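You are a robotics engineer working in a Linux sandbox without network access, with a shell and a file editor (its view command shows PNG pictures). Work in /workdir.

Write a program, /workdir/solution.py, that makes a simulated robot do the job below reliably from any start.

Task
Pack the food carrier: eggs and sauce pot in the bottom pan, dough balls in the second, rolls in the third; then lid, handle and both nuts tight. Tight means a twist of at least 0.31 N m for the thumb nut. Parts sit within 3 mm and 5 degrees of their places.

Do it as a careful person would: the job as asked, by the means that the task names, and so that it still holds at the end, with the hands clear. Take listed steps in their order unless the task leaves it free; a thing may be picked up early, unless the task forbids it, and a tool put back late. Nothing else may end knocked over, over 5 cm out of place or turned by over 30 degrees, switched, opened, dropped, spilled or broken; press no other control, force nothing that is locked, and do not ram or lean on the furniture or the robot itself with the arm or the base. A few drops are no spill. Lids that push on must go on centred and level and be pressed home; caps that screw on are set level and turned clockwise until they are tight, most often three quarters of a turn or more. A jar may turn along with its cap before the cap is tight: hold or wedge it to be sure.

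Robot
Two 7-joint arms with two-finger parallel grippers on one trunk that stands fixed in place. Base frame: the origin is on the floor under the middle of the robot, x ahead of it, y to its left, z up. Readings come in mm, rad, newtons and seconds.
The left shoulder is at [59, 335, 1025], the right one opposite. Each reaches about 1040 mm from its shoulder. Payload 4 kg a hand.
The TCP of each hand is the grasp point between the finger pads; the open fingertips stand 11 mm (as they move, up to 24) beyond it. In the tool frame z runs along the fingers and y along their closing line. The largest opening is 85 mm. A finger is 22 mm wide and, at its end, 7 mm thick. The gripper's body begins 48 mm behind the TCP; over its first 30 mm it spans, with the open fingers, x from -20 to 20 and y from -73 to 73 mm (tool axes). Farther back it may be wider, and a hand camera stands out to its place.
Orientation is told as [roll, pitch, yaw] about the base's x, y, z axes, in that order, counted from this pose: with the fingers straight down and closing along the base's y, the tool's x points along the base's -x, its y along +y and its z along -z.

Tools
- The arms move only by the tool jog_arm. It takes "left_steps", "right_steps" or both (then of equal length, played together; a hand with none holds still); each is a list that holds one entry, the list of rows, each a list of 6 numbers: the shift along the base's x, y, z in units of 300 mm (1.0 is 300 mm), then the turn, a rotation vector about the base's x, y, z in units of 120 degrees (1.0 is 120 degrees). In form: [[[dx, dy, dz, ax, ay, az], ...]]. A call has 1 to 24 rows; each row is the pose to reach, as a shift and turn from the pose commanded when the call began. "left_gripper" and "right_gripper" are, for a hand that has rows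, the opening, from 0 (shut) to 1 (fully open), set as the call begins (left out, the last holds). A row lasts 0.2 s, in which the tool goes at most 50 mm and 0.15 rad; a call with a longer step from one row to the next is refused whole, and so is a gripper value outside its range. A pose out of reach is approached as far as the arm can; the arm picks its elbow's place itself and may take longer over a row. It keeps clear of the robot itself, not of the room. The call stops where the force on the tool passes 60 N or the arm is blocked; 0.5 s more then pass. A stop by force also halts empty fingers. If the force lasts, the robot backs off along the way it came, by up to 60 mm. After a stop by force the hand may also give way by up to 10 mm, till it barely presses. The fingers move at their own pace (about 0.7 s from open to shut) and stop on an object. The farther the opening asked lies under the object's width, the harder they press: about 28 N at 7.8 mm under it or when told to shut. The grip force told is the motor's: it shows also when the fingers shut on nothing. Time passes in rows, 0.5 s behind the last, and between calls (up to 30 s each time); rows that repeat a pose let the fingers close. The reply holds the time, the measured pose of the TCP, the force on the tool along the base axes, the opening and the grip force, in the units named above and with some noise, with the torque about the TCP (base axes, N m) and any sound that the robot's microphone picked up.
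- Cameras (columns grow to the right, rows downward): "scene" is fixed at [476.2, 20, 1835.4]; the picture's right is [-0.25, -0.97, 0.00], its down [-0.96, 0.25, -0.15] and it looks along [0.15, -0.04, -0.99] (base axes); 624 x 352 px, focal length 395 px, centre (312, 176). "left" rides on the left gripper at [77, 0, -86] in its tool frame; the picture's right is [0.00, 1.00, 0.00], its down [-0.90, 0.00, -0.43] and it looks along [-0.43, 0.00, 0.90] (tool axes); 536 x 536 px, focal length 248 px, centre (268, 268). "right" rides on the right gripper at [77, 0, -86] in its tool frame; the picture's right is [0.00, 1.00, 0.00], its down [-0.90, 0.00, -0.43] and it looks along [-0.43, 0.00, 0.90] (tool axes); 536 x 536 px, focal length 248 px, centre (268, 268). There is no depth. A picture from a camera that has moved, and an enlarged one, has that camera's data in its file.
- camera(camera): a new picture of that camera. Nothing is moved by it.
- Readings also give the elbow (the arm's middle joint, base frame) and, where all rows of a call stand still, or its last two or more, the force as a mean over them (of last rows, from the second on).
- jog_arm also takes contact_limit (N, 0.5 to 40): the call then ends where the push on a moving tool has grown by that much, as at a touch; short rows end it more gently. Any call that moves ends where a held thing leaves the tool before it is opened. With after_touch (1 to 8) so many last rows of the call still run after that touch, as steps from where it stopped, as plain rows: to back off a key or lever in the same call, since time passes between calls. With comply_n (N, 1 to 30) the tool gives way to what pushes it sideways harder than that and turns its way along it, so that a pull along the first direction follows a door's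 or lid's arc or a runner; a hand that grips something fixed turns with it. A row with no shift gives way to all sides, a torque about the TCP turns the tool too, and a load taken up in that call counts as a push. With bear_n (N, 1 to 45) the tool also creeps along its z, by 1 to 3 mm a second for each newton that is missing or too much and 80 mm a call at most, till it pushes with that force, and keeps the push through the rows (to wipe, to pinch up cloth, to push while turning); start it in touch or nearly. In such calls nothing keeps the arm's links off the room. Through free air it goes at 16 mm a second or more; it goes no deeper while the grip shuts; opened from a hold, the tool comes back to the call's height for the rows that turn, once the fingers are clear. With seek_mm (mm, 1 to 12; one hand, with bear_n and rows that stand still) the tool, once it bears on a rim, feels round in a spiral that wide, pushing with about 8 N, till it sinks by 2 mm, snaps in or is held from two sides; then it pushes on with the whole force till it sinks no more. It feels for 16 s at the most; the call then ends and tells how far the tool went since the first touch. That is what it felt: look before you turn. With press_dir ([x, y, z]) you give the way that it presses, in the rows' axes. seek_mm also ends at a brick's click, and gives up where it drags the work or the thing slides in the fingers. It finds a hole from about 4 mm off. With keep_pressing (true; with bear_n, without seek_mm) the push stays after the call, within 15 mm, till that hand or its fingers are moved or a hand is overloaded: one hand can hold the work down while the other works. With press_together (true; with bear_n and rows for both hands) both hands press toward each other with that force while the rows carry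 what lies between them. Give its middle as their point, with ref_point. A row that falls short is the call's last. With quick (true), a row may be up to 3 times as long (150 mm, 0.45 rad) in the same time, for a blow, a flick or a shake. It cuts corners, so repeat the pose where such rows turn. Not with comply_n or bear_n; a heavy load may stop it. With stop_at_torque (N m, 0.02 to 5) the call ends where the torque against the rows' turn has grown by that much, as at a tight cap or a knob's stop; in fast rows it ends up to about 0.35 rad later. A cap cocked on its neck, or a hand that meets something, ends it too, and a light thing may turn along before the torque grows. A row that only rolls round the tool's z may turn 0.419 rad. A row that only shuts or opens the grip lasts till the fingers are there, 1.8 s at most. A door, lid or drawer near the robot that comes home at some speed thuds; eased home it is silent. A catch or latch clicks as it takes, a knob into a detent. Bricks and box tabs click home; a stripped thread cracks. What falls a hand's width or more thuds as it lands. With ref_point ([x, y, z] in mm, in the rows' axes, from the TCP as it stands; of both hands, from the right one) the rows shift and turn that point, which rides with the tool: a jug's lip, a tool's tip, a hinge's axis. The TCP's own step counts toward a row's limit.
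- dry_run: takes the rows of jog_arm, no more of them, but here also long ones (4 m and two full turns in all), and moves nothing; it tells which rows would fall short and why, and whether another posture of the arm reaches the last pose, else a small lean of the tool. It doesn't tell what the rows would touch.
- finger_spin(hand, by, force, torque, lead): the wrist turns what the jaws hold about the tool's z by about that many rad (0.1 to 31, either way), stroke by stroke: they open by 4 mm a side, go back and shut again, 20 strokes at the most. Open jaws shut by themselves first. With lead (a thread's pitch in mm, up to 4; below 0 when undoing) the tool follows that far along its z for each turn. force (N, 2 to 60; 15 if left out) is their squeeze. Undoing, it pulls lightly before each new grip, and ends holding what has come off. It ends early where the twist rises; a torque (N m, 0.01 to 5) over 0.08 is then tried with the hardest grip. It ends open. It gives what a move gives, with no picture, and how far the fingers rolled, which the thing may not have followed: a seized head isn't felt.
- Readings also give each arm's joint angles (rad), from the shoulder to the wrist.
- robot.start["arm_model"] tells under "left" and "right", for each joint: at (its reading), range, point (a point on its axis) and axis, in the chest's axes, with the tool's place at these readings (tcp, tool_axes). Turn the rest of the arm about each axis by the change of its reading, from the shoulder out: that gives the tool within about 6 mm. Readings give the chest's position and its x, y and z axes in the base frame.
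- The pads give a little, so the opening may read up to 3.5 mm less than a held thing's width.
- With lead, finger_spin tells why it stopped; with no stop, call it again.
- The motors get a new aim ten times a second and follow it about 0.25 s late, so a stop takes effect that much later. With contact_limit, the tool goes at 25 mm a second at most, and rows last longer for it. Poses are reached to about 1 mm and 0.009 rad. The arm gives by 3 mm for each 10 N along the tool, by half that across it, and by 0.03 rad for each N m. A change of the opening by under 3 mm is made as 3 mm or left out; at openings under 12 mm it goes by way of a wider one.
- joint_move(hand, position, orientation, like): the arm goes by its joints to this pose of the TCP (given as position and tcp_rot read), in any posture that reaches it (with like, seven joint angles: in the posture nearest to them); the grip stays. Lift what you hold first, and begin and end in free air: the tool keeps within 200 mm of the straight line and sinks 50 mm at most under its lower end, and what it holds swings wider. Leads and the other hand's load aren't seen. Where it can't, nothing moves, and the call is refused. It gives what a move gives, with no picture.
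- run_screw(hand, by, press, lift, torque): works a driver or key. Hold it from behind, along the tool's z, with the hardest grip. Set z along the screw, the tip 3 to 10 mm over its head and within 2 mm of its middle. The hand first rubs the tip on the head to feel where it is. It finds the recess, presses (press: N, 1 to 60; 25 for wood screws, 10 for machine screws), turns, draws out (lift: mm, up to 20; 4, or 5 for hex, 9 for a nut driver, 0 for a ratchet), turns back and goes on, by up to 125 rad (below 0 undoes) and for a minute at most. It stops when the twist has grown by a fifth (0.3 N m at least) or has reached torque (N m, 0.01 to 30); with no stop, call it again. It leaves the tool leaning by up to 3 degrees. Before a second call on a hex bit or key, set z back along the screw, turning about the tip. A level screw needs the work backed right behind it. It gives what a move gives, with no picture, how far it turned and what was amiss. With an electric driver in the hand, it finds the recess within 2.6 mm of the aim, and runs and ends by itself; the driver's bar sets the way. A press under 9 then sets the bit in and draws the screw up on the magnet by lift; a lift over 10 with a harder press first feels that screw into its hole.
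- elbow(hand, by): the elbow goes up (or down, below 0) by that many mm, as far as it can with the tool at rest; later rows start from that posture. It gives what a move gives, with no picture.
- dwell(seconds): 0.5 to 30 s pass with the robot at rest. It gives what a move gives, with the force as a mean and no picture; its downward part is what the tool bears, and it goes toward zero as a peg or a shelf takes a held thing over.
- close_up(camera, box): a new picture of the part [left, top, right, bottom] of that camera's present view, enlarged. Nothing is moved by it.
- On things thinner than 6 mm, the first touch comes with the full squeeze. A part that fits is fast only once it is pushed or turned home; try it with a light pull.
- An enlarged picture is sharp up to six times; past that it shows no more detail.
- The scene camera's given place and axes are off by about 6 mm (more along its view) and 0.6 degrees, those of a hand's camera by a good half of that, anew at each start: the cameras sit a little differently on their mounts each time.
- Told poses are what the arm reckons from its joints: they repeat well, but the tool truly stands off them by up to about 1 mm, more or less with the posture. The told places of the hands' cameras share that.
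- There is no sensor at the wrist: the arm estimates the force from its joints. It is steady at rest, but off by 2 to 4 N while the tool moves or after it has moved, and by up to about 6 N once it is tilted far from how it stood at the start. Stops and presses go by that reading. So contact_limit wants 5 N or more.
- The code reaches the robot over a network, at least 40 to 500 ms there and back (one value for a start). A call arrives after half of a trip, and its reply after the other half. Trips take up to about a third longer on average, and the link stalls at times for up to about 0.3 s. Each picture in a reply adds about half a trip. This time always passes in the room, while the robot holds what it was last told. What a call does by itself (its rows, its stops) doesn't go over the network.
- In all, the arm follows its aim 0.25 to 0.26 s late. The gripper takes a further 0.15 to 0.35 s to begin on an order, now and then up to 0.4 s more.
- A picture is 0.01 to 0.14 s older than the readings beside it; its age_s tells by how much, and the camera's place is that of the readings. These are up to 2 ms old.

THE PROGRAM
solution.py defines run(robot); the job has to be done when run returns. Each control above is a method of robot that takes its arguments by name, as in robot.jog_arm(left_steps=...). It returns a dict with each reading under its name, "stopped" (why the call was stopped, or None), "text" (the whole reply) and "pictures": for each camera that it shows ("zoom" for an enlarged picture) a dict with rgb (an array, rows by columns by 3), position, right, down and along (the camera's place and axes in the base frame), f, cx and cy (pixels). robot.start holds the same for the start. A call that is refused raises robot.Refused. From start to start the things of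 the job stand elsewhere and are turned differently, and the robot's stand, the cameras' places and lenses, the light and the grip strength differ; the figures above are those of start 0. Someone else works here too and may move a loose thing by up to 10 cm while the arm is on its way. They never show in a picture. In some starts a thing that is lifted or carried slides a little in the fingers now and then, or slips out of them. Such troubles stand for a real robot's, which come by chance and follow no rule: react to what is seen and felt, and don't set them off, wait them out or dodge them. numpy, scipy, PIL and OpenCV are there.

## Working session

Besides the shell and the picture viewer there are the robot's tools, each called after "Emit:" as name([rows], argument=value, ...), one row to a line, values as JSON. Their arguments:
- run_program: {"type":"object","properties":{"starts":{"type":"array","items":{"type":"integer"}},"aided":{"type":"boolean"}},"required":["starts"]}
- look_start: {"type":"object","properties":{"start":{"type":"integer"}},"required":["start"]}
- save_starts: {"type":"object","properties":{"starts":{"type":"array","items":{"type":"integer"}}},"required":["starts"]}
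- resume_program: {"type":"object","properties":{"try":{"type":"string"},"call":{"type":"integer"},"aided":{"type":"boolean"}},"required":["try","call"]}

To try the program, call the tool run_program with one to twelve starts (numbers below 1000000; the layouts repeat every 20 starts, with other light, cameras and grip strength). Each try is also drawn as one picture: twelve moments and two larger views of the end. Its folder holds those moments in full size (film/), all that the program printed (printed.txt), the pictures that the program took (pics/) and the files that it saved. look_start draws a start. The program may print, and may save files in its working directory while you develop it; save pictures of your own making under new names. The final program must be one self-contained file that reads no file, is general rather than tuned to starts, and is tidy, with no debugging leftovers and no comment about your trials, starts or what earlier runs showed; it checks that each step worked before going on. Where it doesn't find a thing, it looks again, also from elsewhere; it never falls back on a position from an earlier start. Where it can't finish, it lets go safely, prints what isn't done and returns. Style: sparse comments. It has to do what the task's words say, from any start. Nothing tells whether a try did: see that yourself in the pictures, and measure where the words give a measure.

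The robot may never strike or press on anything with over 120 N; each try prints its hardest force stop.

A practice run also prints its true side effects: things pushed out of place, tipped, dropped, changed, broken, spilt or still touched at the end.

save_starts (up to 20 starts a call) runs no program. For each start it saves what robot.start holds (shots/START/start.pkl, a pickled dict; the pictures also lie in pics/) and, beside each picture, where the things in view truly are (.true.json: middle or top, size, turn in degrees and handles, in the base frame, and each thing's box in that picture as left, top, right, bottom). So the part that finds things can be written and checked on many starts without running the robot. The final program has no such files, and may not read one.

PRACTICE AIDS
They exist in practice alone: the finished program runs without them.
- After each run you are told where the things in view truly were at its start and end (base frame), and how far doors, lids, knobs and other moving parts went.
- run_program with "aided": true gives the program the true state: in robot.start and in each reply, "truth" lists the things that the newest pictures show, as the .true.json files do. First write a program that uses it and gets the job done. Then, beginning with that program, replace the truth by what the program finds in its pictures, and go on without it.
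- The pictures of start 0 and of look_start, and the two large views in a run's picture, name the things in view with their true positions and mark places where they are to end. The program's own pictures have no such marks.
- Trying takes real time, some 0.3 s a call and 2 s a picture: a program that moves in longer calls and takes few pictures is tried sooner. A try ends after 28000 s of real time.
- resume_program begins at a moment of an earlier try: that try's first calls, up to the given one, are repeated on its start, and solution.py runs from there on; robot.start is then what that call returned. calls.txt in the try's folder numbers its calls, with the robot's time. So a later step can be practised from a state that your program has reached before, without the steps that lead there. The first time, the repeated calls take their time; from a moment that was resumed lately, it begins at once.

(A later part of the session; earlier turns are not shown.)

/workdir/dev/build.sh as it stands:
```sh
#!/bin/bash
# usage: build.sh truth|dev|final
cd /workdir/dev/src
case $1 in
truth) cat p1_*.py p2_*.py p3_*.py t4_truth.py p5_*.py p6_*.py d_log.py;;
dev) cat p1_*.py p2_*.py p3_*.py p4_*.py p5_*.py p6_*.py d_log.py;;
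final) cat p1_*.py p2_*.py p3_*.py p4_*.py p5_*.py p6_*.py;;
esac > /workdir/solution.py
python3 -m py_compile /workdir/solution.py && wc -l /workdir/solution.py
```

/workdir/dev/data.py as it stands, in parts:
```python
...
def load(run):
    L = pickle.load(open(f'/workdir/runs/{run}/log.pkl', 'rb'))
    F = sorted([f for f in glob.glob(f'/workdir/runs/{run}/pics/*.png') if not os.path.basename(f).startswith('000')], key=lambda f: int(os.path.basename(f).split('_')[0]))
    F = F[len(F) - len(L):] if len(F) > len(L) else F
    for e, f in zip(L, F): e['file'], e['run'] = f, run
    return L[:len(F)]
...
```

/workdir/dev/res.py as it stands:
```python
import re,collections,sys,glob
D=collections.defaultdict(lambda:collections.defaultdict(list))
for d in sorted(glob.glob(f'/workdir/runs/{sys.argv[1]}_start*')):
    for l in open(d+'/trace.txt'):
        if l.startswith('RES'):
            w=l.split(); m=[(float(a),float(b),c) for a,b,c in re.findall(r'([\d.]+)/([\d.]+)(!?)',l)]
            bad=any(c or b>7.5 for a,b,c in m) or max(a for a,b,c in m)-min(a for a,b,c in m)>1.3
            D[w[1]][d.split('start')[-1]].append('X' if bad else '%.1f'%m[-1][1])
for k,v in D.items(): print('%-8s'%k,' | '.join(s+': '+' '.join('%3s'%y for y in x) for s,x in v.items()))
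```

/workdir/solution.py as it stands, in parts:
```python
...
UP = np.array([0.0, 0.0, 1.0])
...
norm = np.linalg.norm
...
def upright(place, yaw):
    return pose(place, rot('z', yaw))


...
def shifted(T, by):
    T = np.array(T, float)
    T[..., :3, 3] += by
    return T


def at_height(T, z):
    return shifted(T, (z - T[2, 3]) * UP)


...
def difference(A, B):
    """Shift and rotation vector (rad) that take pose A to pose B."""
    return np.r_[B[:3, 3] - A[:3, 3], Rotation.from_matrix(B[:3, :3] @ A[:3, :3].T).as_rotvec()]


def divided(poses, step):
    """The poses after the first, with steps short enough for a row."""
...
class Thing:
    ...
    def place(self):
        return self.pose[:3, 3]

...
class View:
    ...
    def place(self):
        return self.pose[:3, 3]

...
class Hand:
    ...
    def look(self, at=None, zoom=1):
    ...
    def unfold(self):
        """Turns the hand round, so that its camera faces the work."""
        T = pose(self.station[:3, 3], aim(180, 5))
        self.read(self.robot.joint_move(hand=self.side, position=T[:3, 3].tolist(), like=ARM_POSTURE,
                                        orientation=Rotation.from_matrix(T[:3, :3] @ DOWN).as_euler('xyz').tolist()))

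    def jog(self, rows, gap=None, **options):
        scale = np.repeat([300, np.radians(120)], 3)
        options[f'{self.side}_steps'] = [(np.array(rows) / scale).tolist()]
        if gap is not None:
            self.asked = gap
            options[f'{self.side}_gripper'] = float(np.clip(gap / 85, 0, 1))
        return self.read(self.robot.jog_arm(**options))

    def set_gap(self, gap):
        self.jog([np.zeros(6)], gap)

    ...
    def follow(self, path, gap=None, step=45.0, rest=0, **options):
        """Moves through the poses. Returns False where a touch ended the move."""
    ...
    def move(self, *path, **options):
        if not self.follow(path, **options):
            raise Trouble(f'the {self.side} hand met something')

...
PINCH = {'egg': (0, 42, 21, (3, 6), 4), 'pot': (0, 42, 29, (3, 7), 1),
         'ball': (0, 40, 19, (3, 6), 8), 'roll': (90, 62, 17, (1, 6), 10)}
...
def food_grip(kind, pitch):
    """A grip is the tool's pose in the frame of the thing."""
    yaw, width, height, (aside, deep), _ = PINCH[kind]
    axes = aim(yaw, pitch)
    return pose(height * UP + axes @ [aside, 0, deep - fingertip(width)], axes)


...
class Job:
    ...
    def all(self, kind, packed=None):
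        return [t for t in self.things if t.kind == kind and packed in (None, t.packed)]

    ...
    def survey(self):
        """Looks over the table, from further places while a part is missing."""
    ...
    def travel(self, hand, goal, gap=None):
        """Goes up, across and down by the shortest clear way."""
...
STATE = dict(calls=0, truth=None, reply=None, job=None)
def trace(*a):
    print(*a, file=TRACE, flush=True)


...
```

```bash
cd /workdir; ls runs | tail -20; cat runs/023_start1/printed.txt; cat runs/023_start6/printed.txt; grep -n "pack/pick" runs/023_start1/trace.txt | awk '{print}' | sed -E 's/ q \[.*\]//; s/ M \[[^]]*\]//' | cut -c1-220 | sed -n 30,75p
```

```text
021_start6
021_start9
022_start10
022_start11
022_start12
022_start13
022_start14
022_start15
022_start16
022_start17
022_start18
022_start7
022_start8
022_start9
023_start1
023_start2
023_start3
023_start4
023_start5
023_start6
dough balls: the ball slipped out [call 135]; trying again
twists left [-0.06, 0.02, -0.1]
twists right [0.2, 0.09, 0.14]
The carrier is packed.
calls 688 time 1071.9 cpu 50
dough balls: the ball slipped out [call 125]; trying again
dough balls: could not take the ball [call 185]; trying again
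dough balls: could not take the ball [call 245]; trying again
Stopped: the ball slipped out [call 286]
Not done: dough balls, third pan, rolls, lid, handle, nuts
calls 290 time 413.3 cpu 32
99:99 172.6 jog r pack/pick/lower 7 p [676.4, -107.2, 763.4] [   0.2   17.6 -164.6] F [-1.1, -1.3, 2.0] gap 64.4 0.1  
100:100 174.1 jog r pack/pick/set_gap 1 p [676.4, -106.4, 764.3] [   0.3   17.7 -164.6] F [-1.0, -2.5, 2.1] gap 36.1 5.5  
101:101 175.3 jog r pack/pick/rise 3 p [675.9, -106.5, 793.2] [   0.2   17.7 -164.6] F [-1.0, -2.3, -1.6] gap 36.1 5.1  
111:111 190.7 jog r pack/pick/travel 8 p [671.2, -184.1, 833.3] [   0.3   30.1 -179.9] F [-0.1, -0.8, 0.4] gap 64.4 0.0  
112:112 None camera right pack/pick/look
113:113 192.4 jog r pack/pick/travel 4 p [672.3, -182.0, 797.1] [ -0.3  30.  179.9] F [-0.1, -1.3, 0.5] gap 64.4 0.1  
114:114 None camera right pack/pick/look
115:115 193.4 jog r pack/pick 1 p [671.0, -181.9, 797.0] [ -0.3  30.  179.9] F [0.3, -0.8, 0.5] gap 64.4 0.0  
116:116 195.4 jog r pack/pick/lower 7 p [671.1, -181.7, 762.6] [ -0.2  30.  179.9] F [-0.2, -1.1, 1.9] gap 64.4 0.1  
117:117 197.3 jog r pack/pick/set_gap 1 p [671.0, -182.1, 762.8] [ -0.2  30.  179.9] F [-0.5, -1.2, 2.3] gap 37.3 4.1  
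118:118 198.4 jog r pack/pick/rise 3 p [671.1, -182.0, 792.2] [ -0.2  30.  179.9] F [-1.1, -1.1, -1.6] gap 37.3 4.6  
128:128 215.8 jog r pack/pick/travel 10 p [672.8, -256.1, 833.4] [   0.3   29.8 -180. ] F [-1.1, -0.6, -0.6] gap 64.4 0.0  
129:129 None camera right pack/pick/look
130:130 217.4 jog r pack/pick/travel 4 p [671.2, -257.1, 797.0] [  0.2  30.4 180. ] F [-1.5, -0.7, -0.1] gap 64.4 0.0  
131:131 None camera right pack/pick/look
132:132 218.4 jog r pack/pick 1 p [672.5, -257.3, 797.2] [  -0.2   29.8 -179.8] F [-0.8, -1.2, 0.1] gap 64.4 0.1  
133:133 220.4 jog r pack/pick/lower 7 p [672.2, -257.4, 762.1] [  -0.2   29.8 -179.7] F [0.1, -1.5, 2.3] gap 64.4 0.1  
134:134 221.6 jog r pack/pick/set_gap 1 p [672.0, -257.8, 762.3] [  -0.2   29.8 -179.7] F [-0.2, -1.9, 3.2] gap 36.8 7.7  
135:135 222.6 jog r pack/pick/rise 3 p [672.2, -257.0, 792.0] [  -0.1   29.8 -179.7] F [1.0, -0.3, -0.5] gap 36.1 0.1 STOP stopped in row 3 (right hand): the held thing left the tool; the commanded pose is now the 
143:142 233.1 jog r pack/pick/travel 8 p [669.8, -257.4, 833.9] [  0.3  29.7 180. ] F [0.3, -1.8, 0.7] gap 64.4 0.0  
144:143 None camera right pack/pick/look
145:144 234.8 jog r pack/pick/travel 4 p [672.3, -257.1, 796.8] [  0.2  30.2 179.9] F [-0.4, -1.0, 1.2] gap 64.4 0.0  
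146:145 None camera right pack/pick/look
147:146 235.8 jog r pack/pick 1 p [672.2, -256.7, 796.6] [  -0.2   30.1 -179.9] F [-0.7, -0.1, 0.2] gap 64.4 0.1  
148:147 237.7 jog r pack/pick/lower 7 p [672.0, -256.7, 762.2] [  -0.2   30.  -179.9] F [-1.3, -1.7, 0.9] gap 64.4 0.2  
149:148 239.8 jog r pack/pick/set_gap 1 p [671.8, -256.9, 762.6] [  -0.1   30.  -179.9] F [-1.3, -1.3, 1.0] gap 37.3 0.6 STOP stopped in row 1 (right hand): the held thing left the tool; the commanded pose is now the 
150:149 241.0 jog r pack/pick/rise 3 p [672.2, -256.9, 793.3] [  -0.1   30.1 -179.9] F [0.2, -1.6, -1.5] gap 37.3 1.1  
193:192 307.8 jog r pack/pick/travel 10 p [760.6, -346.0, 826.5] [   0.3   22.1 -179.1] F [-0.2, -2.5, 1.2] gap 84.9 0.0  
194:193 None camera right pack/pick/look
195:194 309.5 jog r pack/pick/travel 4 p [759.3, -347.2, 790.1] [ -0.1  21.9 179.3] F [0.7, 0.0, 0.3] gap 84.9 0.1  
196:195 None camera right pack/pick/look
197:196 310.5 jog r pack/pick 1 p [760.1, -346.0, 790.3] [ -0.1  21.9 178.8] F [0.4, -0.3, -0.7] gap 84.9 0.1  
198:197 312.4 jog r pack/pick/lower 7 p [759.7, -345.3, 756.2] [ -0.1  21.9 178.8] F [-0.4, -1.7, 0.2] gap 84.9 0.1  
199:198 316.0 jog r pack/pick/set_gap 1 p [759.8, -345.3, 757.5] [  0.2  22.2 178.8] F [-1.1, -1.3, 0.0] gap 62.1 6.0 STOP stopped in row 1 (right hand): the held thing left the tool; the commanded pose is now the 
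200:199 317.2 jog r pack/pick/rise 3 p [759.8, -345.2, 786.9] [  0.2  22.1 178.8] F [0.9, -1.9, 0.2] gap 60.7 2.4  
210:209 336.4 jog r pack/pick/travel 12 p [666.2, -345.8, 827.0] [ -0.1  30.1 178.8] F [0.1, -2.2, 1.6] gap 85.1 0.0  
211:210 None camera right pack/pick/look
212:211 337.9 jog r pack/pick/travel 4 p [668.0, -346.6, 791.0] [  0.   29.6 179.4] F [-0.7, -1.1, 1.5] gap 85.1 0.0  
213:212 None camera right pack/pick/look
214:213 338.9 jog r pack/pick 1 p [667.4, -345.6, 790.9] [  0.5  30.2 179.7] F [-0.1, -0.7, 1.1] gap 85.1 0.2  
215:214 341.0 jog r pack/pick/lower 8 p [668.1, -345.6, 755.1] [  0.5  30.2 179.7] F [0.3, -1.3, 1.7] gap 85.1 0.2  
216:215 344.1 jog r pack/pick/set_gap 1 p [667.8, -345.4, 756.2] [  0.1  30.3 179.5] F [1.1, 0.6, 0.8] gap 60.7 3.4  
217:216 345.3 jog r pack/pick/rise 3 p [667.9, -345.6, 786.1] [  0.1  30.4 179.5] F [0.3, -0.5, -2.2] gap 60.7 3.1  
```

```bash
cd /workdir; for r in 014 015 016 017 019 020 021 022; do ls -d runs/${r}_* 2>/dev/null | tr '\n' ' '; echo; python3 dev/res.py $r 2>/dev/null | cut -c1-260; done
```

```text
runs/014_start0 
runs/015_start0 
runs/016_start0 
runs/017_start0 runs/017_start7 
runs/019_start1 runs/019_start2 runs/019_start4 runs/019_start5 runs/019_start6 runs/019_start7 runs/019_start8 runs/019_start9 
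ball     1: 4.7   X 1.5 1.6   X   X   X 1.1 1.4   X 0.0   X 3.6 4.2   X   X 1.2   X | 2: 2.1   X 2.1 1.9   X 2.3   X 2.0 2.6   X 1.5 2.2 1.5 2.6   X 2.5 1.9   X | 4: 2.0   X 2.0 2.3   X 2.1   X 2.0 2.6   X 2.3 2.9 2.0 1.9   X   X 2.0   X | 5: 2.9   X 1.5 3.0  
roll     1:   X   X 1.7   X 2.2 1.8   X 1.8   X   X 2.4   X 2.1   X 2.7 2.2   X 2.5   X 2.1 | 2: 2.4   X 2.2   X 2.4 2.5   X 1.8   X 2.4 2.6   X 2.2   X 2.2 2.4   X 1.9   X 2.5 | 4: 2.2   X 1.9   X 2.8 2.2   X 1.8   X 2.3 2.8   X 2.5   X 2.4 2.4   X 2.0   X 2.
runs/020_start1 runs/020_start6 runs/020_start9 
burst    1:   X 1.6 1.9 | 6:   X   X 0.4 | 9: 1.3 2.2 0.7
base     1: 1.7 0.2 1.3 0.1 1.5 | 6: 0.8 0.2   X 0.9 1.4 | 9:   X   X 1.1 1.4   X
tip      1:   X 0.2 1.2 0.1 1.3 | 6: 0.4 0.1 0.7 0.6 1.6 | 9: 0.5 0.7 0.9 0.0 0.3
high     1: 0.2 0.2   X 0.1   X | 6: 0.1 0.0 0.3 0.4   X | 9: 0.0 1.3 0.6   X 1.2
low      1:   X 0.3 1.1 0.0 1.4 | 6: 0.8 0.0   X 0.8 1.3 | 9: 0.3 0.4   X 1.0 1.8
diag     1: 1.4 0.6   X 0.8   X | 6:   X 1.0 1.7   X 0.8 | 9:   X 0.1 1.5 0.0 1.6
flat     1:   X 0.2 1.0 0.1 0.9 | 6: 0.3 0.3   X 1.3 1.0 | 9:   X   X 1.4   X   X
rise     1: 0.6 0.0 1.0 0.1 1.2 | 6: 0.4 0.1   X 0.4 1.2 | 9: 0.8 1.0   X 0.9 0.4
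edge     1: 0.2 0.1 1.4 0.1 1.0 | 6: 0.2 0.4   X   X 1.2 | 9: 0.1 0.5   X 0.5   X
cross    1: 0.6   X 0.7 0.7 0.7 | 6: 1.0 1.1 1.8 0.8 0.9 | 9: 0.4 0.2 0.8 1.3 0.2
deep     1: 0.1 0.2   X 0.1 1.2 | 6: 0.0 0.0   X   X 2.0 | 9: 0.6 1.5 0.7   X 0.5
firm     1:   X   X   X 0.8   X | 6: 3.9 2.6 2.7 3.4   X | 9: 3.6   X 3.2 3.2 3.1
firmer   1: 2.8   X 1.9   X 6.3 | 6: 4.1 3.8 5.1 4.4 2.5 | 9: 5.7 2.3 5.3 5.6 5.4
runs/021_start1 runs/021_start6 runs/021_start9 
b35      1:   X 1.3   X 2.4   X 4.9 3.1 1.7   X 1.7   X   X 1.4 1.4 0.7 | 6: 5.9 5.2 4.7 4.0   X 4.5 5.1 5.1 3.5 3.8 4.4 5.0   X 2.0 1.7 | 9: 4.7 3.9 4.6 4.0 4.3 4.5 5.2 4.3 5.1   X 5.2 4.6 5.2 4.8 5.1
b35fast  1: 1.3   X   X   X   X   X 0.7 1.9   X   X   X 1.2 1.7   X   X | 6: 5.1 4.8   X 3.8 4.0 4.9 3.7 5.5 4.0 3.4 5.4 3.7 0.2 2.7 2.4 | 9:   X   X 4.3 4.2 4.4 5.5   X 4.2 5.2   X 5.2 4.0 4.7 4.7 5.3
r60      1:   X 3.4 3.6   X   X 3.7   X   X | 6: 3.2 3.0 2.6 2.9 2.3 2.2 3.1 2.8 | 9: 2.7 2.7 3.1 2.7 2.5 2.6 3.3 2.7
r58      1: 3.3 4.5   X 5.1 4.2   X   X 3.1 | 6: 3.9 4.0 3.9 4.4 3.2 3.9 4.2 3.9 | 9: 4.4 5.1 3.8 4.7 4.8 4.3 3.8 4.5
runs/022_start10 runs/022_start11 runs/022_start12 runs/022_start13 runs/022_start14 runs/022_start15 runs/022_start16 runs/022_start17 runs/022_start18 runs/022_start7 runs/022_start8 runs/022_start9 
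```

```bash
cd /workdir; cat runs/022_start10/printed.txt | head; head -30 runs/022_start10/trace.txt | cut -c1-200; for s in 1 6; do sed -n 130,152p runs/023_start$s/calls.txt | cut -c1-250; done
```

```text
Not done: eggs and sauce pot, second pan, dough balls, third pan, rolls, lid, handle, nuts
calls 63 time None cpu 4
1 10.9 joi l _work/unfold 0 p [540.0, 268.1, 1010.0] [  0.2   4.9 179.9] F [1.5, -1.2, -1.5] M [-0.04, 0.17, -0.07] gap 85.1 0.1 q [-0.3, 0.5, -0.7, 1.5, 0.4, 1.2, -0.4]  
2 19.8 joi r _work/unfold 0 p [539.8, -267.6, 1010.6] [   0.     4.7 -179.9] F [-0.4, -0.5, -1.5] M [0.05, 0.09, 0.04] gap 85.1 0.1 q [-0.3, 0.5, -0.7, 1.5, 0.4, 1.2, -0.4]  
3 21.7 jog l _work/survey/travel 6 p [540.1, 268.1, 1009.5] [ -0.2  25.6 180. ] F [1.1, -0.2, 0.2] M [0.0, 0.19, -0.15] gap 85.1 0.0 q [-0.4, 0.3, -0.7, 1.9, 0.4, 0.7, -0.5]  
4 23.6 jog r _work/survey/travel 6 p [540.3, -266.8, 1009.1] [  0.1  25.6 179.8] F [-0.7, 0.7, -1.2] M [0.0, -0.24, -0.04] gap 85.1 0.0 q [-0.4, 0.2, -0.7, 1.9, 0.4, 0.7, -0.5]  
5 None camera left _work/survey/look
6 None camera right _work/survey/look
7 26.3 jog l _work/travel 7 p [579.9, 118.5, 1010.5] [ -0.3  25.6 179.9] F [-0.6, -0.2, 0.2] M [-0.17, 0.0, -0.1] gap 85.1 0.0 q [0.1, 0.4, -0.6, 1.6, 0.7, 0.9, -1.0]  
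8 None camera left _work/look
9 28.9 jog l _work/travel 8 p [630.1, 328.3, 1009.6] [   0.3   25.4 -179.9] F [-0.9, 1.3, 0.3] M [-0.38, -0.04, -0.14] gap 85.1 0.0 q [-0.5, 0.5, -0.7, 1.6, 0.5, 0.8, -0.4]  
10 None camera left _work/look
11 31.5 jog l _work/travel 8 p [449.4, 268.6, 1010.1] [   0.2   25.6 -179.8] F [0.4, -0.1, -0.6] M [-0.11, -0.09, -0.1] gap 85.1 0.1 q [-0.7, -0.0, -0.9, 2.1, 0.1, 0.6, -0.3]  
12 None camera left _work/look
13 33.9 jog l _work/travel 7 p [560.8, 397.7, 1009.9] [ -0.3  25.4 179.8] F [1.1, 0.1, 0.7] M [-0.17, 0.03, -0.19] gap 85.1 0.0 q [-0.8, 0.3, -0.8, 1.8, 0.3, 0.7, -0.1]  
14 None camera left _work/look
15 36.1 jog l _work/travel 6 p [539.9, 267.6, 1011.0] [  -0.1   25.4 -180. ] F [0.5, 0.2, 0.1] M [-0.15, 0.1, -0.14] gap 85.1 0.1 q [-0.4, 0.2, -0.7, 1.9, 0.4, 0.7, -0.5]  
16 38.2 jog r _work/travel 7 p [580.0, -117.4, 1010.1] [ -0.2  25.6 179.8] F [-0.7, 0.2, -2.3] M [0.01, -0.09, 0.0] gap 85.1 0.0 q [0.1, 0.4, -0.6, 1.6, 0.7, 0.9, -1.0]  
17 None camera right _work/look
18 40.7 jog r _work/travel 8 p [629.6, -327.6, 1009.8] [ -0.1  25.6 180. ] F [-0.7, -0.4, -2.3] M [0.04, -0.17, 0.0] gap 85.1 0.0 q [-0.5, 0.5, -0.7, 1.6, 0.5, 0.8, -0.4]  
19 None camera right _work/look
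20 43.3 jog r _work/travel 8 p [450.2, -267.2, 1010.4] [ -0.1  25.6 180. ] F [-0.4, 0.7, -0.7] M [0.04, -0.04, -0.03] gap 85.1 0.0 q [-0.6, 0.0, -0.9, 2.1, 0.2, 0.6, -0.3]  
21 None camera right _work/look
22 45.8 jog r _work/travel 7 p [560.4, -398.1, 1009.8] [   0.3   25.2 -179.7] F [-1.4, -0.1, -0.7] M [0.11, -0.1, -0.05] gap 85.1 0.1 q [-0.8, 0.3, -0.8, 1.8, 0.3, 0.7, -0.1]  
23 None camera right _work/look
24 47.9 jog r _work/travel 6 p [539.8, -266.2, 1010.4] [  0.2  25.7 179.9] F [-0.7, -0.1, -0.7] M [0.13, 0.08, 0.08] gap 85.1 0.1 q [-0.4, 0.2, -0.7, 1.9, 0.4, 0.7, -0.5]  
25 50.4 jog l _work/view_from_above/travel 8 p [556.4, 309.6, 804.3] [  0.2  25.8 177. ] F [1.1, -0.1, -0.5] M [0.01, 0.19, 0.0] gap 85.1 0.1 q [0.1, 0.6, 0.1, 2.1, 0.9, -0.1, -0.9]  
26 None camera left _work/look
27 52.9 jog l _work/view_from_above/travel 7 p [726.7, 307.4, 805.5] [  0.3  25.2 178. ] F [2.0, 0.2, 0.7] M [-0.08, 0.27, -0.06] gap 85.1 0.1 q [-0.2, 0.9, -0.5, 1.5, 0.8, 0.5, -0.6]  
28 None camera left _work/look
29 55.9 jog l _work/make_way/travel 10 p [539.9, 268.6, 1009.9] [ -0.4  25.6 179.7] F [0.1, -0.5, 0.0] M [-0.09, 0.09, -0.2] gap 85.1 0.0 q [-0.4, 0.3, -0.7, 1.9, 0.5, 0.7, -0.6]  
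30 58.5 jog r _work/view_from_above/travel 9 p [545.0, -133.6, 789.2] [   0.1   25.5 -157.5] F [-0.6, 0.8, -1.3] M [-0.09, -0.03, -0.11] gap 85.1 0.2 q [0.4, 0.7, 0.1, 2.1, 1.0, -0.0, -1.0]  
130 217.4 s jog_arm
131 217.5 s camera
132 218.4 s jog_arm
133 220.4 s jog_arm
134 221.6 s jog_arm
135 222.6 s jog_arm
136 223.4 s jog_arm
137 224.2 s jog_arm
138 226.2 s jog_arm
139 229.6 s jog_arm
140 229.6 s camera
141 229.8 s camera
142 233.1 s jog_arm
143 233.2 s camera
144 234.8 s jog_arm
145 234.9 s camera
146 235.8 s jog_arm
147 237.7 s jog_arm
148 239.8 s jog_arm
149 241.0 s jog_arm
150 245.8 s jog_arm
151 245.9 s camera
152 247.1 s jog_arm
130 218.4 s camera
131 218.6 s camera
132 222.7 s jog_arm
133 222.8 s camera
134 224.5 s jog_arm
135 224.6 s camera
136 225.6 s jog_arm
137 227.6 s jog_arm
138 229.1 s jog_arm
139 230.3 s jog_arm
140 231.5 s jog_arm
141 233.0 s jog_arm
142 233.2 s camera
143 234.8 s jog_arm
144 235.0 s camera
145 235.9 s jog_arm
146 237.9 s jog_arm
147 239.9 s jog_arm
148 241.1 s jog_arm
149 242.4 s jog_arm
150 243.9 s jog_arm
151 244.0 s camera
152 245.7 s jog_arm
```

```bash
cd /workdir; grep -h RES runs/021_start1/trace.txt | cut -c1-150; echo;  grep -h RES runs/020_start1/trace.txt | cut -c1-190 | head -70
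```

```text
RES b35 17 35.2/0.1! 35.2/0.0 35.2/0.1 lag 12.1
RES b35fast 27 34.5/1.1 34.5/0.9 34.5/1.3 lag 4.8
RES b35 37 34.7/1.8 34.7/0.9 34.7/1.3 lag 2.9
RES b35fast 47 35.2/0.0! 35.2/0.1 35.2/0.2 lag 20.5
RES b35 57 35.6/0.1! 35.2/0.5 35.2/0.4 lag 10.7
RES b35fast 67 38.9/0.1! 34.7/0.1 34.7/0.1 lag 22.3
RES b35 77 36.1/2.2 36.1/1.6 36.1/2.4 lag 4.9
RES b35fast 87 34.5/0.1! 34.5/0.0 34.5/0.0 lag 23.1
RES b35 97 35.6/0.1! 35.6/0.1 35.6/0.1 lag 13.5
RES b35fast 107 40.5/2.5! 34.7/0.1 34.7/0.0 lag 22.4
RES b35 118 36.8/5.0 36.8/5.3 36.8/4.9 lag 2.7
RES b35fast 128 33.6/17.1 35.2/0.0! 35.2/0.1 lag 20.9
RES b35 138 34.5/3.1 34.5/3.4 34.5/3.1 lag 1.9
RES b35fast 148 35.2/1.1 35.2/1.0 35.2/0.7 lag 4.9
RES b35 158 34.5/1.3 34.5/1.5 34.5/1.7 lag 2.1
RES b35fast 168 34.5/1.2 34.5/1.3 34.5/1.9 lag 4.9
RES b35 178 35.2/0.0! 35.2/0.1 35.2/0.0 lag 11.4
RES b35fast 188 35.2/0.0! 35.2/0.0 35.2/0.1 lag 20.6
RES b35 198 34.5/1.2 34.5/1.5 34.5/1.7 lag 0.9
RES b35fast 208 44.4/0.1! 35.2/0.8 35.2/0.6 lag 22.3
RES b35 219 44.4/0.1 36.1/2.5! 35.2/1.6 lag 10.7
RES b35fast 229 35.6/0.1! 35.6/0.1 35.6/0.1 lag 19.2
RES b35 239 34.7/0.1! 35.2/0.9 35.2/0.7 lag 11.2
RES b35fast 249 35.2/1.1 35.2/1.7 35.2/1.2 lag 5.2
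RES b35 259 35.6/1.7 35.6/1.1 35.6/1.4 lag 2.7
RES b35fast 269 34.7/1.6 34.7/1.0 34.7/1.7 lag 6.4
RES b35 279 35.2/0.9 35.2/1.1 35.2/1.4 lag 3.5
RES b35fast 289 34.7/0.0! 34.7/0.0 34.7/0.2 lag 22.2
RES b35 299 35.6/1.0 35.6/0.9 35.6/0.7 lag 4.8
RES b35fast 309 35.2/0.0! 35.2/0.1 35.2/0.0 lag 22.9
RES r60 320 61.2/0.9! 61.2/1.3 61.2/1.7 lag 12.1
RES r58 330 60.0/3.2 59.6/2.8 60.0/3.3 lag 5.9
RES r60 340 59.1/3.3 59.1/3.9 59.1/3.4 lag 4.0
RES r58 350 57.5/5.1 57.5/4.9 57.5/4.5 lag 8.0
RES r60 360 59.1/3.9 59.1/3.2 59.1/3.6 lag 5.3
RES r58 370 59.1/2.3 58.0/0.6! 58.4/1.2 lag 20.8
RES r60 380 61.2/1.2! 61.2/1.5 61.2/0.9 lag 12.3
RES r58 390 58.0/4.7 58.0/3.8 58.0/5.1 lag 8.4
RES r60 401 61.6/6.8! 61.2/1.6! 61.2/1.5 lag 12.2
RES r58 411 59.1/4.1 59.1/4.4 59.1/4.2 lag 7.2
RES r60 421 59.1/3.1 59.1/3.6 59.1/3.7 lag 5.1
RES r58 431 68.1/0.0! 58.4/3.1 58.0/1.3 lag 20.1
RES r60 441 60.7/4.4! 60.0/2.5 60.0/2.3 lag 12.3
RES r58 451 58.9/0.8! 58.9/0.4 58.9/0.6 lag 22.0
RES r60 461 61.2/1.7! 61.2/2.0 61.2/1.4 lag 12.1
RES r58 471 59.6/3.3 59.6/3.5 59.6/3.1 lag 7.7

RES burst 20 42.1/0.6! 42.1/0.9 42.1/1.2
RES burst 33 41.6/1.9 41.6/1.0 41.6/1.6
RES burst 46 40.7/0.9 40.7/1.4 40.7/1.9
RES base 54 40.7/1.3 40.5/1.3 40.5/1.7
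RES tip 62 41.2/0.2! 41.6/0.7 41.6/0.2
RES high 70 41.6/0.2 41.6/0.4 41.6/0.2
RES low 78 50.8/1.4! 41.6/0.6 41.6/0.2
RES diag 86 42.1/2.4 41.6/1.8 41.6/1.4
RES flat 94 41.2/0.7! 41.6/0.4 41.6/0.3
RES rise 102 42.1/0.9 42.1/0.3 41.6/0.6
RES edge 110 41.2/0.2 41.2/0.4 41.2/0.2
RES cross 118 41.2/0.9 41.2/0.8 41.2/0.6
RES deep 126 41.6/0.5 41.2/0.2 41.6/0.1
RES firm 134 37.3/2.0! 36.8/1.6 36.8/1.6
RES firmer 142 35.2/2.4 35.2/2.9 35.2/2.8
RES base 150 40.7/0.0 40.7/0.0 40.7/0.2
RES tip 158 40.7/0.1 40.7/0.1 40.7/0.2
RES high 166 40.7/0.1 40.7/0.0 40.7/0.2
RES low 174 40.7/0.1 40.7/0.9 40.7/0.3
RES diag 182 41.6/1.9 41.2/1.0 41.2/0.6
RES flat 190 41.2/0.0 41.2/0.1 41.2/0.2
RES rise 198 41.2/0.1 41.2/0.2 41.2/0.0
RES edge 206 41.2/0.0 41.2/0.1 41.2/0.1
RES cross 214 40.7/0.1! 41.2/0.5 41.2/1.5
RES deep 222 41.2/0.1 41.2/0.1 41.2/0.2
RES firm 230 36.8/1.3! 36.8/1.4 36.8/1.0
RES firmer 238 32.0/18.8 35.2/6.7! 34.7/0.7!
RES base 247 41.6/2.0 41.6/1.4 41.6/1.3
RES tip 255 40.5/0.7 40.5/1.4 40.5/1.2
RES high 263 41.6/0.0! 41.6/0.9 41.6/0.4
RES low 271 41.6/1.7 41.6/1.5 41.6/1.1
RES diag 279 42.1/1.2! 42.1/0.8 42.1/0.7
RES flat 287 41.2/0.9 41.2/0.3 41.2/1.0
RES rise 295 40.5/1.7 40.5/1.1 40.5/1.0
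RES edge 303 40.5/0.9 40.5/0.8 40.5/1.4
RES cross 311 41.6/0.7 41.6/0.5 41.6/0.7
RES deep 319 41.6/0.6! 41.6/0.1 41.6/0.8
RES firm 327 36.3/6.9 37.3/0.7! 37.3/0.9
RES firmer 335 35.2/2.3 35.2/1.6 35.2/1.9
RES base 343 40.7/0.1 40.7/0.1 40.7/0.1
RES tip 351 40.7/0.0 40.7/0.1 40.7/0.1
RES high 359 40.7/0.0 40.7/0.1 40.7/0.1
RES low 367 40.7/0.1 40.7/0.1 40.7/0.0
RES diag 375 41.2/0.3 40.7/0.4 40.7/0.8
RES flat 383 40.7/0.1 40.7/0.1 40.7/0.1
RES rise 391 40.7/0.1 40.7/0.0 40.7/0.1
RES edge 399 40.7/0.1 40.7/0.0 40.7/0.1
RES cross 407 41.2/0.6 41.2/0.4 41.2/0.7
RES deep 415 40.7/0.2 40.7/0.1 40.7/0.1
RES firm 423 36.8/1.4 36.8/1.5 36.8/0.8
RES firmer 431 35.2/1.3! 35.2/1.3 37.3/5.1
RES base 440 41.2/1.9 41.2/1.4 41.2/1.5
RES tip 448 41.2/1.2 41.2/1.1 41.2/1.3
RES high 456 41.6/0.3! 41.6/0.6 41.6/0.1
RES low 464 41.6/1.8 41.6/0.9 41.6/1.4
RES diag 472 42.1/1.2! 42.1/1.5 42.1/0.8
RES flat 480 41.6/0.4 41.6/0.9 41.6/0.9
RES rise 488 40.7/1.4 40.7/1.6 40.7/1.2
RES edge 496 40.7/1.3 40.7/1.1 40.7/1.0
RES cross 504 41.2/0.4 41.2/0.9 41.2/0.7
RES deep 512 40.7/1.5 40.7/1.4 40.7/1.2
RES firm 520 36.3/7.7 36.1/5.4 36.1/5.9
RES firmer 528 36.1/6.4 36.1/6.2 36.1/6.3
```

```bash
cd /workdir; python3 -c "
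import pickle
L=pickle.load(open('runs/023_start1/log.pkl','rb'))
for t in L[1]['truth']: print(t)
" | cut -c1-260; for s in 1 2 3 4 5 6; do echo s$s; grep -n -A1 "pack/pick/set_gap" runs/023_start$s/trace.txt | grep -v '^--' | sed -E 's/ q \[.*\]//; s/ M \[[^]]*\]//; s/p \[[^]]*\]//; s/F \[[^]]*\]//' | awk '{print}' | tail -n +7 | cut -c1-110 | sed -E 's/ +/ /g; s/^[0-9]+[:-]//; s/jog r pack.pick.//' | paste - - | head -8; done
```

```text
{'name': 'stacking pan', 'centre': [629.0, 305.0, 757.0], 'size': [193.0, 140.0, 58.0], 'yaw': -90.0, 'tilt': 0, 'foot_top_z': [728.0, 786.0]}
{'name': 'stacking pan', 'centre': [799.0, 305.0, 757.0], 'size': [193.0, 140.0, 58.0], 'yaw': -90.0, 'tilt': 0, 'foot_top_z': [728.0, 786.0]}
{'name': 'boiled egg', 'centre': [594.0, -113.0, 748.0], 'size': [55.0, 42.0, 42.0], 'yaw': -88.0, 'tilt': 8, 'foot_top_z': [724.0, 773.0]}
{'name': 'boiled egg', 'centre': [594.0, -198.0, 748.0], 'size': [55.0, 42.0, 42.0], 'yaw': -88.0, 'tilt': 8, 'foot_top_z': [724.0, 773.0]}
{'name': 'sauce pot', 'centre': [594.0, -280.0, 747.0], 'size': [42.0, 42.0, 39.0], 'yaw': -90.0, 'tilt': 0, 'foot_top_z': [728.0, 767.0]}
{'name': 'dough ball', 'centre': [678.0, -107.0, 745.0], 'size': [44.0, 43.0, 40.0], 'yaw': -84.0, 'tilt': 18, 'foot_top_z': [717.0, 773.0]}
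{'name': 'dough ball', 'centre': [678.0, -182.0, 745.0], 'size': [44.0, 43.0, 40.0], 'yaw': -84.0, 'tilt': 18, 'foot_top_z': [717.0, 773.0]}
{'name': 'dough ball', 'centre': [678.0, -257.0, 745.0], 'size': [44.0, 43.0, 40.0], 'yaw': -84.0, 'tilt': 18, 'foot_top_z': [717.0, 773.0]}
{'name': 'knotted roll', 'centre': [674.0, -345.0, 748.0], 'size': [71.0, 54.0, 40.0], 'yaw': -90.0, 'tilt': 0, 'foot_top_z': [728.0, 768.0]}
{'name': 'knotted roll', 'centre': [764.0, -345.0, 748.0], 'size': [71.0, 54.0, 40.0], 'yaw': -90.0, 'tilt': 0, 'foot_top_z': [728.0, 768.0]}
{'name': 'carrier lid', 'centre': [804.0, -175.0, 742.0], 'size': [142.0, 142.0, 28.0], 'yaw': -90.0, 'tilt': 0, 'foot_top_z': [728.0, 756.0], 'handles': [[804.0, -175.0, 752.0]]}
{'name': 'carrier handle', 'centre': [744.0, 450.0, 763.0], 'size': [194.0, 34.0, 69.0], 'yaw': 0.0, 'tilt': 0, 'foot_top_z': [728.0, 797.0], 'handles': [[744.0, 450.0, 788.0]]}
{'name': 'thumb nut', 'centre': [614.0, 140.0, 736.0], 'size': [30.0, 30.0, 16.0], 'yaw': -90.0, 'tilt': 0, 'foot_top_z': [728.0, 744.0]}
{'name': 'thumb nut', 'centre': [614.0, 75.0, 736.0], 'size': [30.0, 30.0, 16.0], 'yaw': -90.0, 'tilt': 0, 'foot_top_z': [728.0, 744.0]}
{'name': 'carrier parts board', 'centre': [714.0, 40.0, 725.0], 'size': [920.0, 340.0, 11.0], 'yaw': -90.0, 'tilt': 0, 'foot_top_z': [720.0, 731.0]}
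{'name': 'bottom pan', 'centre': [789.0, 40.0, 839.0], 'size': [196.0, 144.0, 221.0], 'yaw': -90.0, 'tilt': 0, 'foot_top_z': [728.0, 949.0]}
s1
100 174.1 set_gap 1 [ 0.3 17.7 -164.6] gap 36.1 5.5 	101 175.3 rise 3 [ 0.2 17.7 -164.6] gap 36.1 5.1 
117 197.3 set_gap 1 [ -0.2 30. 179.9] gap 37.3 4.1 	118 198.4 rise 3 [ -0.2 30. 179.9] gap 37.3 4.6 
134 221.6 set_gap 1 [ -0.2 29.8 -179.7] gap 36.8 7.7 	135 222.6 rise 3 [ -0.1 29.8 -179.7] gap 36.1 0.1 STOP stopped in row 3 (right hand):
148 239.8 set_gap 1 [ -0.1 30. -179.9] gap 37.3 0.6 STOP stopped in row 1 (right han	149 241.0 rise 3 [ -0.1 30.1 -179.9] gap 37.3 1.1 
198 316.0 set_gap 1 [ 0.2 22.2 178.8] gap 62.1 6.0 STOP stopped in row 1 (right hand):	199 317.2 rise 3 [ 0.2 22.1 178.8] gap 60.7 2.4 
215 344.1 set_gap 1 [ 0.1 30.3 179.5] gap 60.7 3.4 	216 345.3 rise 3 [ 0.1 30.4 179.5] gap 60.7 3.1 
s2
100 184.9 set_gap 1 [ -0.2 18. -165.2] gap 38.0 4.2 	101 186.2 rise 3 [ -0.2 18. -165.2] gap 38.0 3.1 
117 209.8 set_gap 1 [ 0.1 30. 179.7] gap 38.3 4.0 	118 211.1 rise 3 [ 0. 29.9 179.7] gap 38.3 3.3 
134 236.4 set_gap 1 [ 0.6 29.9 -179.8] gap 37.7 4.1 	135 237.7 rise 3 [ 0.5 30. -179.8] gap 37.7 4.1 
181 308.1 set_gap 1 [ 0. 22.2 179.1] gap 62.1 3.1 	182 309.4 rise 3 [ 0. 21.9 179.1] gap 61.5 2.9 
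198 335.7 set_gap 1 [ 0.6 29.8 178.7] gap 62.1 3.7 	199 337.0 rise 3 [ 0.5 29.8 178.7] gap 61.5 2.8 
s3
101 200.8 set_gap 1 [ 0.1 17.8 -164.8] gap 38.1 4.0 	102 202.2 rise 3 [ 0.1 17.9 -164.8] gap 38.1 3.2 
118 227.6 set_gap 1 [ -0.2 30.1 -179.9] gap 38.1 4.4 	119 228.9 rise 3 [ -0.2 30.1 -179.9] gap 38.1 3.4 
135 256.4 set_gap 1 [ 0. 29.7 -179.6] gap 38.1 3.9 	136 257.8 rise 3 [ 0. 29.7 -179.6] gap 38.1 3.5 
190 344.1 set_gap 1 [ -0.5 22.4 179.4] gap 61.3 4.6 	191 345.5 rise 3 [ -0.4 22. 179.4] gap 61.3 2.8 
207 373.0 set_gap 1 [ -0.2 30.1 178.6] gap 61.3 4.4 	208 374.4 rise 3 [ -0.1 29.9 178.6] gap 62.4 6.9 
s4
124 217.9 set_gap 1 [ 0. 18.1 -164.6] gap 38.1 3.2 	125 219.2 rise 3 [ 0. 18.1 -164.6] gap 37.6 3.6 
141 243.4 set_gap 1 [ -0.2 30. 179.6] gap 38.1 3.6 	142 244.8 rise 3 [ -0.3 30. 179.5] gap 38.1 3.8 
158 270.7 set_gap 1 [ -0.3 30.1 179.8] gap 38.4 3.6 	159 272.1 rise 3 [ -0.3 30.2 179.8] gap 38.4 3.1 
212 354.0 set_gap 1 [ -0.2 22. 178.7] gap 61.1 3.9 	213 355.3 rise 3 [ -0.2 21.8 178.7] gap 61.1 3.3 
229 382.4 set_gap 1 [ 0. 30.1 179. ] gap 61.1 3.7 	230 383.8 rise 3 [ 0. 30. 178.9] gap 61.1 2.8 
s5
108 211.9 set_gap 1 [ 0.2 18.3 -149.5] gap 37.6 4.1 	109 213.3 rise 3 [ 0.2 18.3 -149.5] gap 37.6 4.1 
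125 239.4 set_gap 1 [ 0.2 30.1 -165.1] gap 37.6 4.3 	126 240.8 rise 3 [ 0.3 30.1 -165.1] gap 37.6 3.7 
142 268.2 set_gap 1 [ 0.1 29.9 -179.8] gap 37.6 4.0 	143 269.6 rise 3 [ 0.1 29.9 -179.8] gap 37.6 4.2 
199 362.6 set_gap 1 [ 0.3 22.2 179.8] gap 60.4 0.0 	200 364.0 rise 3 [ 0.4 22.2 179.8] gap 60.4 1.2 
216 392.6 set_gap 1 [ -0.1 30.1 179.5] gap 60.8 4.0 	217 394.0 rise 3 [ -0.1 29.9 179.5] gap 60.8 3.5 
s6
105 183.0 set_gap 1 [ 0.3 18. -164.9] gap 38.0 3.7 	106 184.3 rise 3 [ 0.2 18. -164.9] gap 38.0 3.5 
122 207.9 set_gap 1 [ -0.1 30.2 179.5] gap 36.0 8.3 	123 208.6 rise 3 [ -0.1 30.1 179.6] gap 39.6 8.8 STOP stopped in row 2 (right hand): th
138 229.1 set_gap 1 [ 0. 29.9 -149.7] gap 36.7 1.1 	139 230.3 set_gap 1 [ 0. 29.9 -149.7] gap 64.4 0.1 
140 231.5 rise 3 [ 0.1 29.9 -149.7] gap 64.8 0.1 	147 239.9 set_gap 1 [ 0.1 30. -150.1] gap 36.4 0.1 STOP stopped in row 1 (right han
148 241.1 set_gap 1 [ 0.1 30. -150.1] gap 64.1 0.0 	149 242.4 rise 3 [ 0.2 30. -150.1] gap 64.1 0.0 
156 250.2 set_gap 1 [ -0.3 30.2 -150.4] gap 36.4 1.2 	157 251.7 set_gap 1 [ -0.6 29.8 -150.5] gap 64.4 0.0 
158 252.9 rise 3 [ -0.6 29.9 -150.5] gap 64.4 0.0 	165 261.5 set_gap 1 [ 0.2 30. -150.1] gap 35.6 0.1 STOP stopped in row 1 (right han
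166 262.7 set_gap 1 [ 0.2 30. -150.1] gap 64.1 0.0 	167 263.9 rise 3 [ 0.2 30. -150.1] gap 64.1 0.1 
```

```bash
cd /workdir; for s in 6 9; do echo s$s; grep -h RES runs/020_start$s/trace.txt | grep -E '!|/[7-9]\.|/[12][0-9]\.' | cut -c1-120; done; echo; grep -h RES runs/019_start2/trace.txt | head -22 | cut -c1-200;  grep -h RES runs/019_start1/trace.txt | head -18 | cut -c1-200
```

```text
s6
RES burst 20 41.6/1.1! 41.6/1.4 41.6/0.9
RES burst 33 42.5/0.1 41.2/0.3! 40.9/0.9
RES diag 86 41.9/1.1! 41.9/1.0 41.9/0.9
RES base 247 44.5/1.4! 40.9/2.2 40.9/1.9
RES low 271 41.2/0.0 41.9/0.8! 41.9/0.6
RES flat 287 40.0/13.8 41.6/0.2! 41.6/0.7
RES rise 295 41.2/0.1! 41.6/0.5 41.6/1.2
RES edge 303 41.6/0.4! 41.6/0.5 41.6/0.8
RES deep 319 37.6/14.9 41.2/0.7! 41.2/0.3
RES diag 375 40.9/6.8 41.9/0.7! 41.9/0.4
RES edge 399 41.2/0.5! 41.2/1.5 41.2/0.5
RES deep 415 42.5/0.1 41.2/0.5! 41.2/1.0
RES high 456 41.2/0.0! 41.6/0.1 41.6/0.2
RES firm 520 38.0/3.5 38.9/0.0 36.4/1.8!
s9
RES base 54 40.2/16.9 41.7/7.2! 41.3/0.1!
RES diag 86 41.3/4.2 41.7/0.4! 41.7/0.4
RES flat 94 41.3/0.1! 41.7/0.9 41.7/0.6
RES base 150 50.7/0.0! 41.7/0.1! 42.1/0.9
RES flat 190 42.5/0.3! 39.8/1.8 39.8/1.4
RES firm 230 37.1/3.5 37.1/0.9! 37.1/1.3
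RES low 271 41.7/2.0! 41.7/1.0 41.7/1.8
RES rise 295 45.2/0.1! 41.7/1.3 41.7/1.2
RES edge 303 41.0/8.0 41.7/0.0! 42.1/0.7
RES high 359 49.9/1.6! 41.3/0.4 41.3/0.9
RES flat 383 35.5/11.6! 41.3/0.6 41.3/1.1
RES deep 415 41.7/0.9! 42.1/0.3 41.7/0.8
RES base 440 42.1/0.0 41.3/0.4! 41.3/0.4
RES flat 480 44.1/0.1! 41.7/0.9 41.3/0.9
RES edge 496 38.6/23.3 42.1/0.4! 41.7/0.8

RES ball direct 181 39.1/2.9(1.2s z+0.5) up 39.1/2.1 
RES ball steps 207 46.1/0.1(1.3s z+1.2) 42.3/0.4(1.4s z+0.0) 38.9/3.4(1.1s z+0.0) up 38.9/3.1 
RES ball deep 159 39.7/2.3(1.5s z+0.4) up 39.7/2.1 
RES ball direct 207 39.1/3.0(1.5s z+0.4) up 39.1/1.9 
RES ball steps 169 45.5/0.0(1.3s z-0.1) 42.0/0.7(1.4s z+0.0) 39.1/2.8(1.2s z+0.2) up 39.1/2.8 
RES ball deep 175 39.1/2.9(1.3s z+0.8) up 39.1/2.3 
RES ball steps 200 46.4/0.1(1.2s z+0.2) 35.7/8.2(2.0s z+0.9) 39.7/2.3(0.9s z-0.9) up 39.1/2.4 
RES ball deep 175 39.1/1.9(1.3s z+0.7) up 38.9/2.0 
RES ball direct 183 39.1/3.7(1.3s z+0.5) up 38.9/2.6 
RES ball steps 152 46.4/0.1(1.2s z-0.1) 42.3/0.1(1.3s z+0.0) 39.1/3.2(1.1s z+0.1) up 38.9/1.4 
RES ball deep 195 39.7/2.3(1.5s z+0.8) up 39.7/1.5 
RES ball direct 182 39.1/2.8(1.5s z+0.8) up 39.1/2.2 
RES ball deep 170 39.7/1.8(1.4s z+0.3) up 39.7/1.5 
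RES ball direct 197 39.1/2.7(1.4s z+0.5) up 39.1/2.6 
RES ball steps 168 46.1/0.0(1.3s z+0.2) 42.3/0.5(1.4s z+0.1) 39.1/2.4(1.3s z+0.4) up 39.1/2.0 
RES ball deep 177 39.1/2.5(1.5s z+0.5) up 39.1/2.5 
RES ball direct 158 38.9/2.3(1.5s z+0.3) up 38.9/1.9 
RES ball steps 174 46.4/0.1(1.5s z+0.1) 41.5/7.6(1.1s z+0.1) 40.0/3.2!(0.8s z+0.2) up 39.1/2.0 
RES roll direct 180 62.3/3.6(1.3s z+1.5) up 62.3/2.4 
RES roll near 180 74.5/0.1(1.3s z+0.0) 62.9/4.0(1.3s z+1.9) up 62.9/2.2 
RES roll deep 180 62.9/3.4(1.5s z+1.7) up 62.3/2.2 
RES roll back 180 73.9/0.1(1.3s z+0.0) 62.9/3.0(1.5s z+2.8) up 62.3/2.7 
RES ball direct 181 37.3/4.5(1.3s z+0.6) up 37.3/4.7 
RES ball steps 207 46.5/0.0(1.2s z-0.1) 40.0/16.8(0.9s z+0.6) 37.3/16.9(1.4s z+0.1) up 38.0/0.1 LOST
RES ball deep 159 38.9/2.5(1.4s z-1.1) up 38.9/1.5 
RES ball direct 207 38.4/3.0(1.2s z+0.5) up 38.0/1.6 
RES ball steps 169 46.5/0.0(1.2s z-0.1) 42.3/0.0(1.1s z+0.0) 46.0/1.2!(2.0s z+0.2) up 38.9/1.7 
RES ball deep 175 39.1/0.7!(2.2s z-0.3) up 39.1/0.8 
RES ball steps 200 46.0/0.1(1.2s z+0.2) 42.3/1.1(1.3s z+0.0) 46.0/1.7!(1.8s z+0.7) up 38.4/0.1 LOST
RES ball deep 175 38.0/1.9(1.6s z+0.5) up 38.0/1.1 LOST
RES ball direct 183 37.5/1.5(1.4s z-0.1) up 37.3/1.4 
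RES ball steps 152 46.0/0.1(1.2s z+0.0) 42.1/0.0(1.3s z+0.0) 48.1/0.5!(1.8s z+0.3) up 37.5/0.1 LOST
RES ball deep 195 38.4/0.3(1.2s z+0.0) up 38.4/0.0 LOST
RES ball direct 182 35.6/17.0(1.2s z+0.2) up 37.5/0.0 LOST
RES ball deep 170 38.0/4.1(1.4s z+0.5) up 37.5/3.6 
RES ball direct 197 36.8/5.0(1.4s z+0.5) up 36.8/4.2 
RES ball steps 168 46.5/0.0(1.2s z-0.5) 42.8/0.7(0.9s z+0.1) 36.8/5.7(1.2s z+0.1) up 36.8/4.0 
RES ball deep 177 39.1/1.4!(2.1s z+0.1) up 39.1/1.2 
RES ball direct 158 38.9/1.9(1.1s z+0.3) up 38.4/1.2 LOST
RES ball steps 174 46.0/0.0(1.3s z+0.9) 42.3/0.2(1.0s z+0.0) 38.0/4.7(1.0s z+0.0) up 38.0/0.1 LOST
```

```bash
cd /workdir; cat > dev/x_soft2.py <<'EOF'


def soft_test(robot):
    job = Job(robot)
    for hand in job.hands:
        hand.unfold()
    job.survey()
    hand = job.hands[1]
    def true(thing):
        hand.look(thing.place + 20 * UP, 2)
        name = {'ball': 'dough ball', 'roll': 'knotted roll'}[thing.kind]
        t = min([t for t in STATE['truth'] if t['name'] == name], key=lambda t: norm(np.array(t['centre']) - thing.place))
        return t
    def cycle(thing, name, ask, wedge=False, pitch=24, wide=64, yaw=180):
        t = true(thing)
        at = np.array([*t['centre'][:2], 728.])
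        if norm((at - thing.place)[:2]) > 10:
            trace('RES', name, STATE['calls'], 'displaced', t['centre'], t['tilt'])
            return
        T = upright(at, yaw - PINCH[thing.kind][0] * (thing.kind != 'roll')) @ food_grip(thing.kind, pitch)
        if thing.kind == 'roll':
            T = upright(at, 90) @ food_grip('roll', pitch)
        out = []
        def rec(stop):
            out.append('%.1f/%.1f%s' % (hand.gap, hand.squeeze, '!' if stop else ''))
        hand.move(at_height(T, hand.place[2]), gap=wide)
        t0 = STATE['reply']['time_s']
        if wedge:
            hand.set_gap(ask)
            out.append('free %.1f' % hand.gap)
            hand.move(shifted(T, 20 * UP))
            rec(hand.jog([difference(hand.pose, P) for P in divided([hand.pose, T], 4)]))
            out.append('Fz %.1f' % hand.force[2])
        else:
            hand.move(T, step=8, rest=1)
            t0 = STATE['reply']['time_s']
            rec(hand.jog([np.zeros(6)], ask))
            out.append('t %.1f' % (STATE['reply']['time_s'] - t0))
        calm = 0
        for k in range(8):
            g = hand.gap
            stop = hand.jog([np.zeros(6)])
            rec(stop)
            calm = calm + 1 if abs(hand.gap - g) < 0.7 and hand.squeeze < 6.5 and not stop else 0
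            if calm >= 1:
                break
        out.append('up')
        rec(hand.jog([np.r_[0, 0, 6 * k, 0, 0, 0] for k in range(1, 4)]))
        rec(hand.jog([np.r_[x, y, z, 0, 0, 0] for x, y, z in ((0, 0, 20), (20, 0, 20), (0, 0, 20), (0, 20, 20), (0, 0, 20), (0, 0, 0))]))
        t = true(thing)
        up = t['centre'][2] - (745 if thing.kind == 'ball' else 748)
        out.append('lag %.0f' % (hand.place[2] - T[2, 3] - up))
        hand.follow([shifted(at_height(T, hand.place[2]), -max(up - 2, 0) * UP)], step=8)
        hand.set_gap(wide)
        hand.follow([shifted(T, 38 * UP)], step=20)
        trace('RES', name, STATE['calls'], *out)
    balls = sorted(job.all('ball'), key=lambda t: -t.place[1])
    for k, thing in enumerate(balls):
        job.travel(hand, upright(thing.place + 45 * UP, 180) @ food_grip('ball', 24), 60)
        for rep in range(6):
            if k == 0:
                cycle(thing, 'w39', 39, wedge=True)
                cycle(thing, 'w37', 37.5, wedge=True)
            elif k == 1:
                cycle(thing, 'd40', 40)
                cycle(thing, 'd40wide', 40, wide=80)
            else:
                cycle(thing, 'd39', 39)
                cycle(thing, 'd39wide', 39, wide=80)
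    job.travel(hand, hand.station)


_run = soft_test
EOF
dev/build.sh dev; cp solution.py dev/solution_023.py; cat dev/x_soft2.py >> solution.py
```

```text
1641 /workdir/solution.py
```

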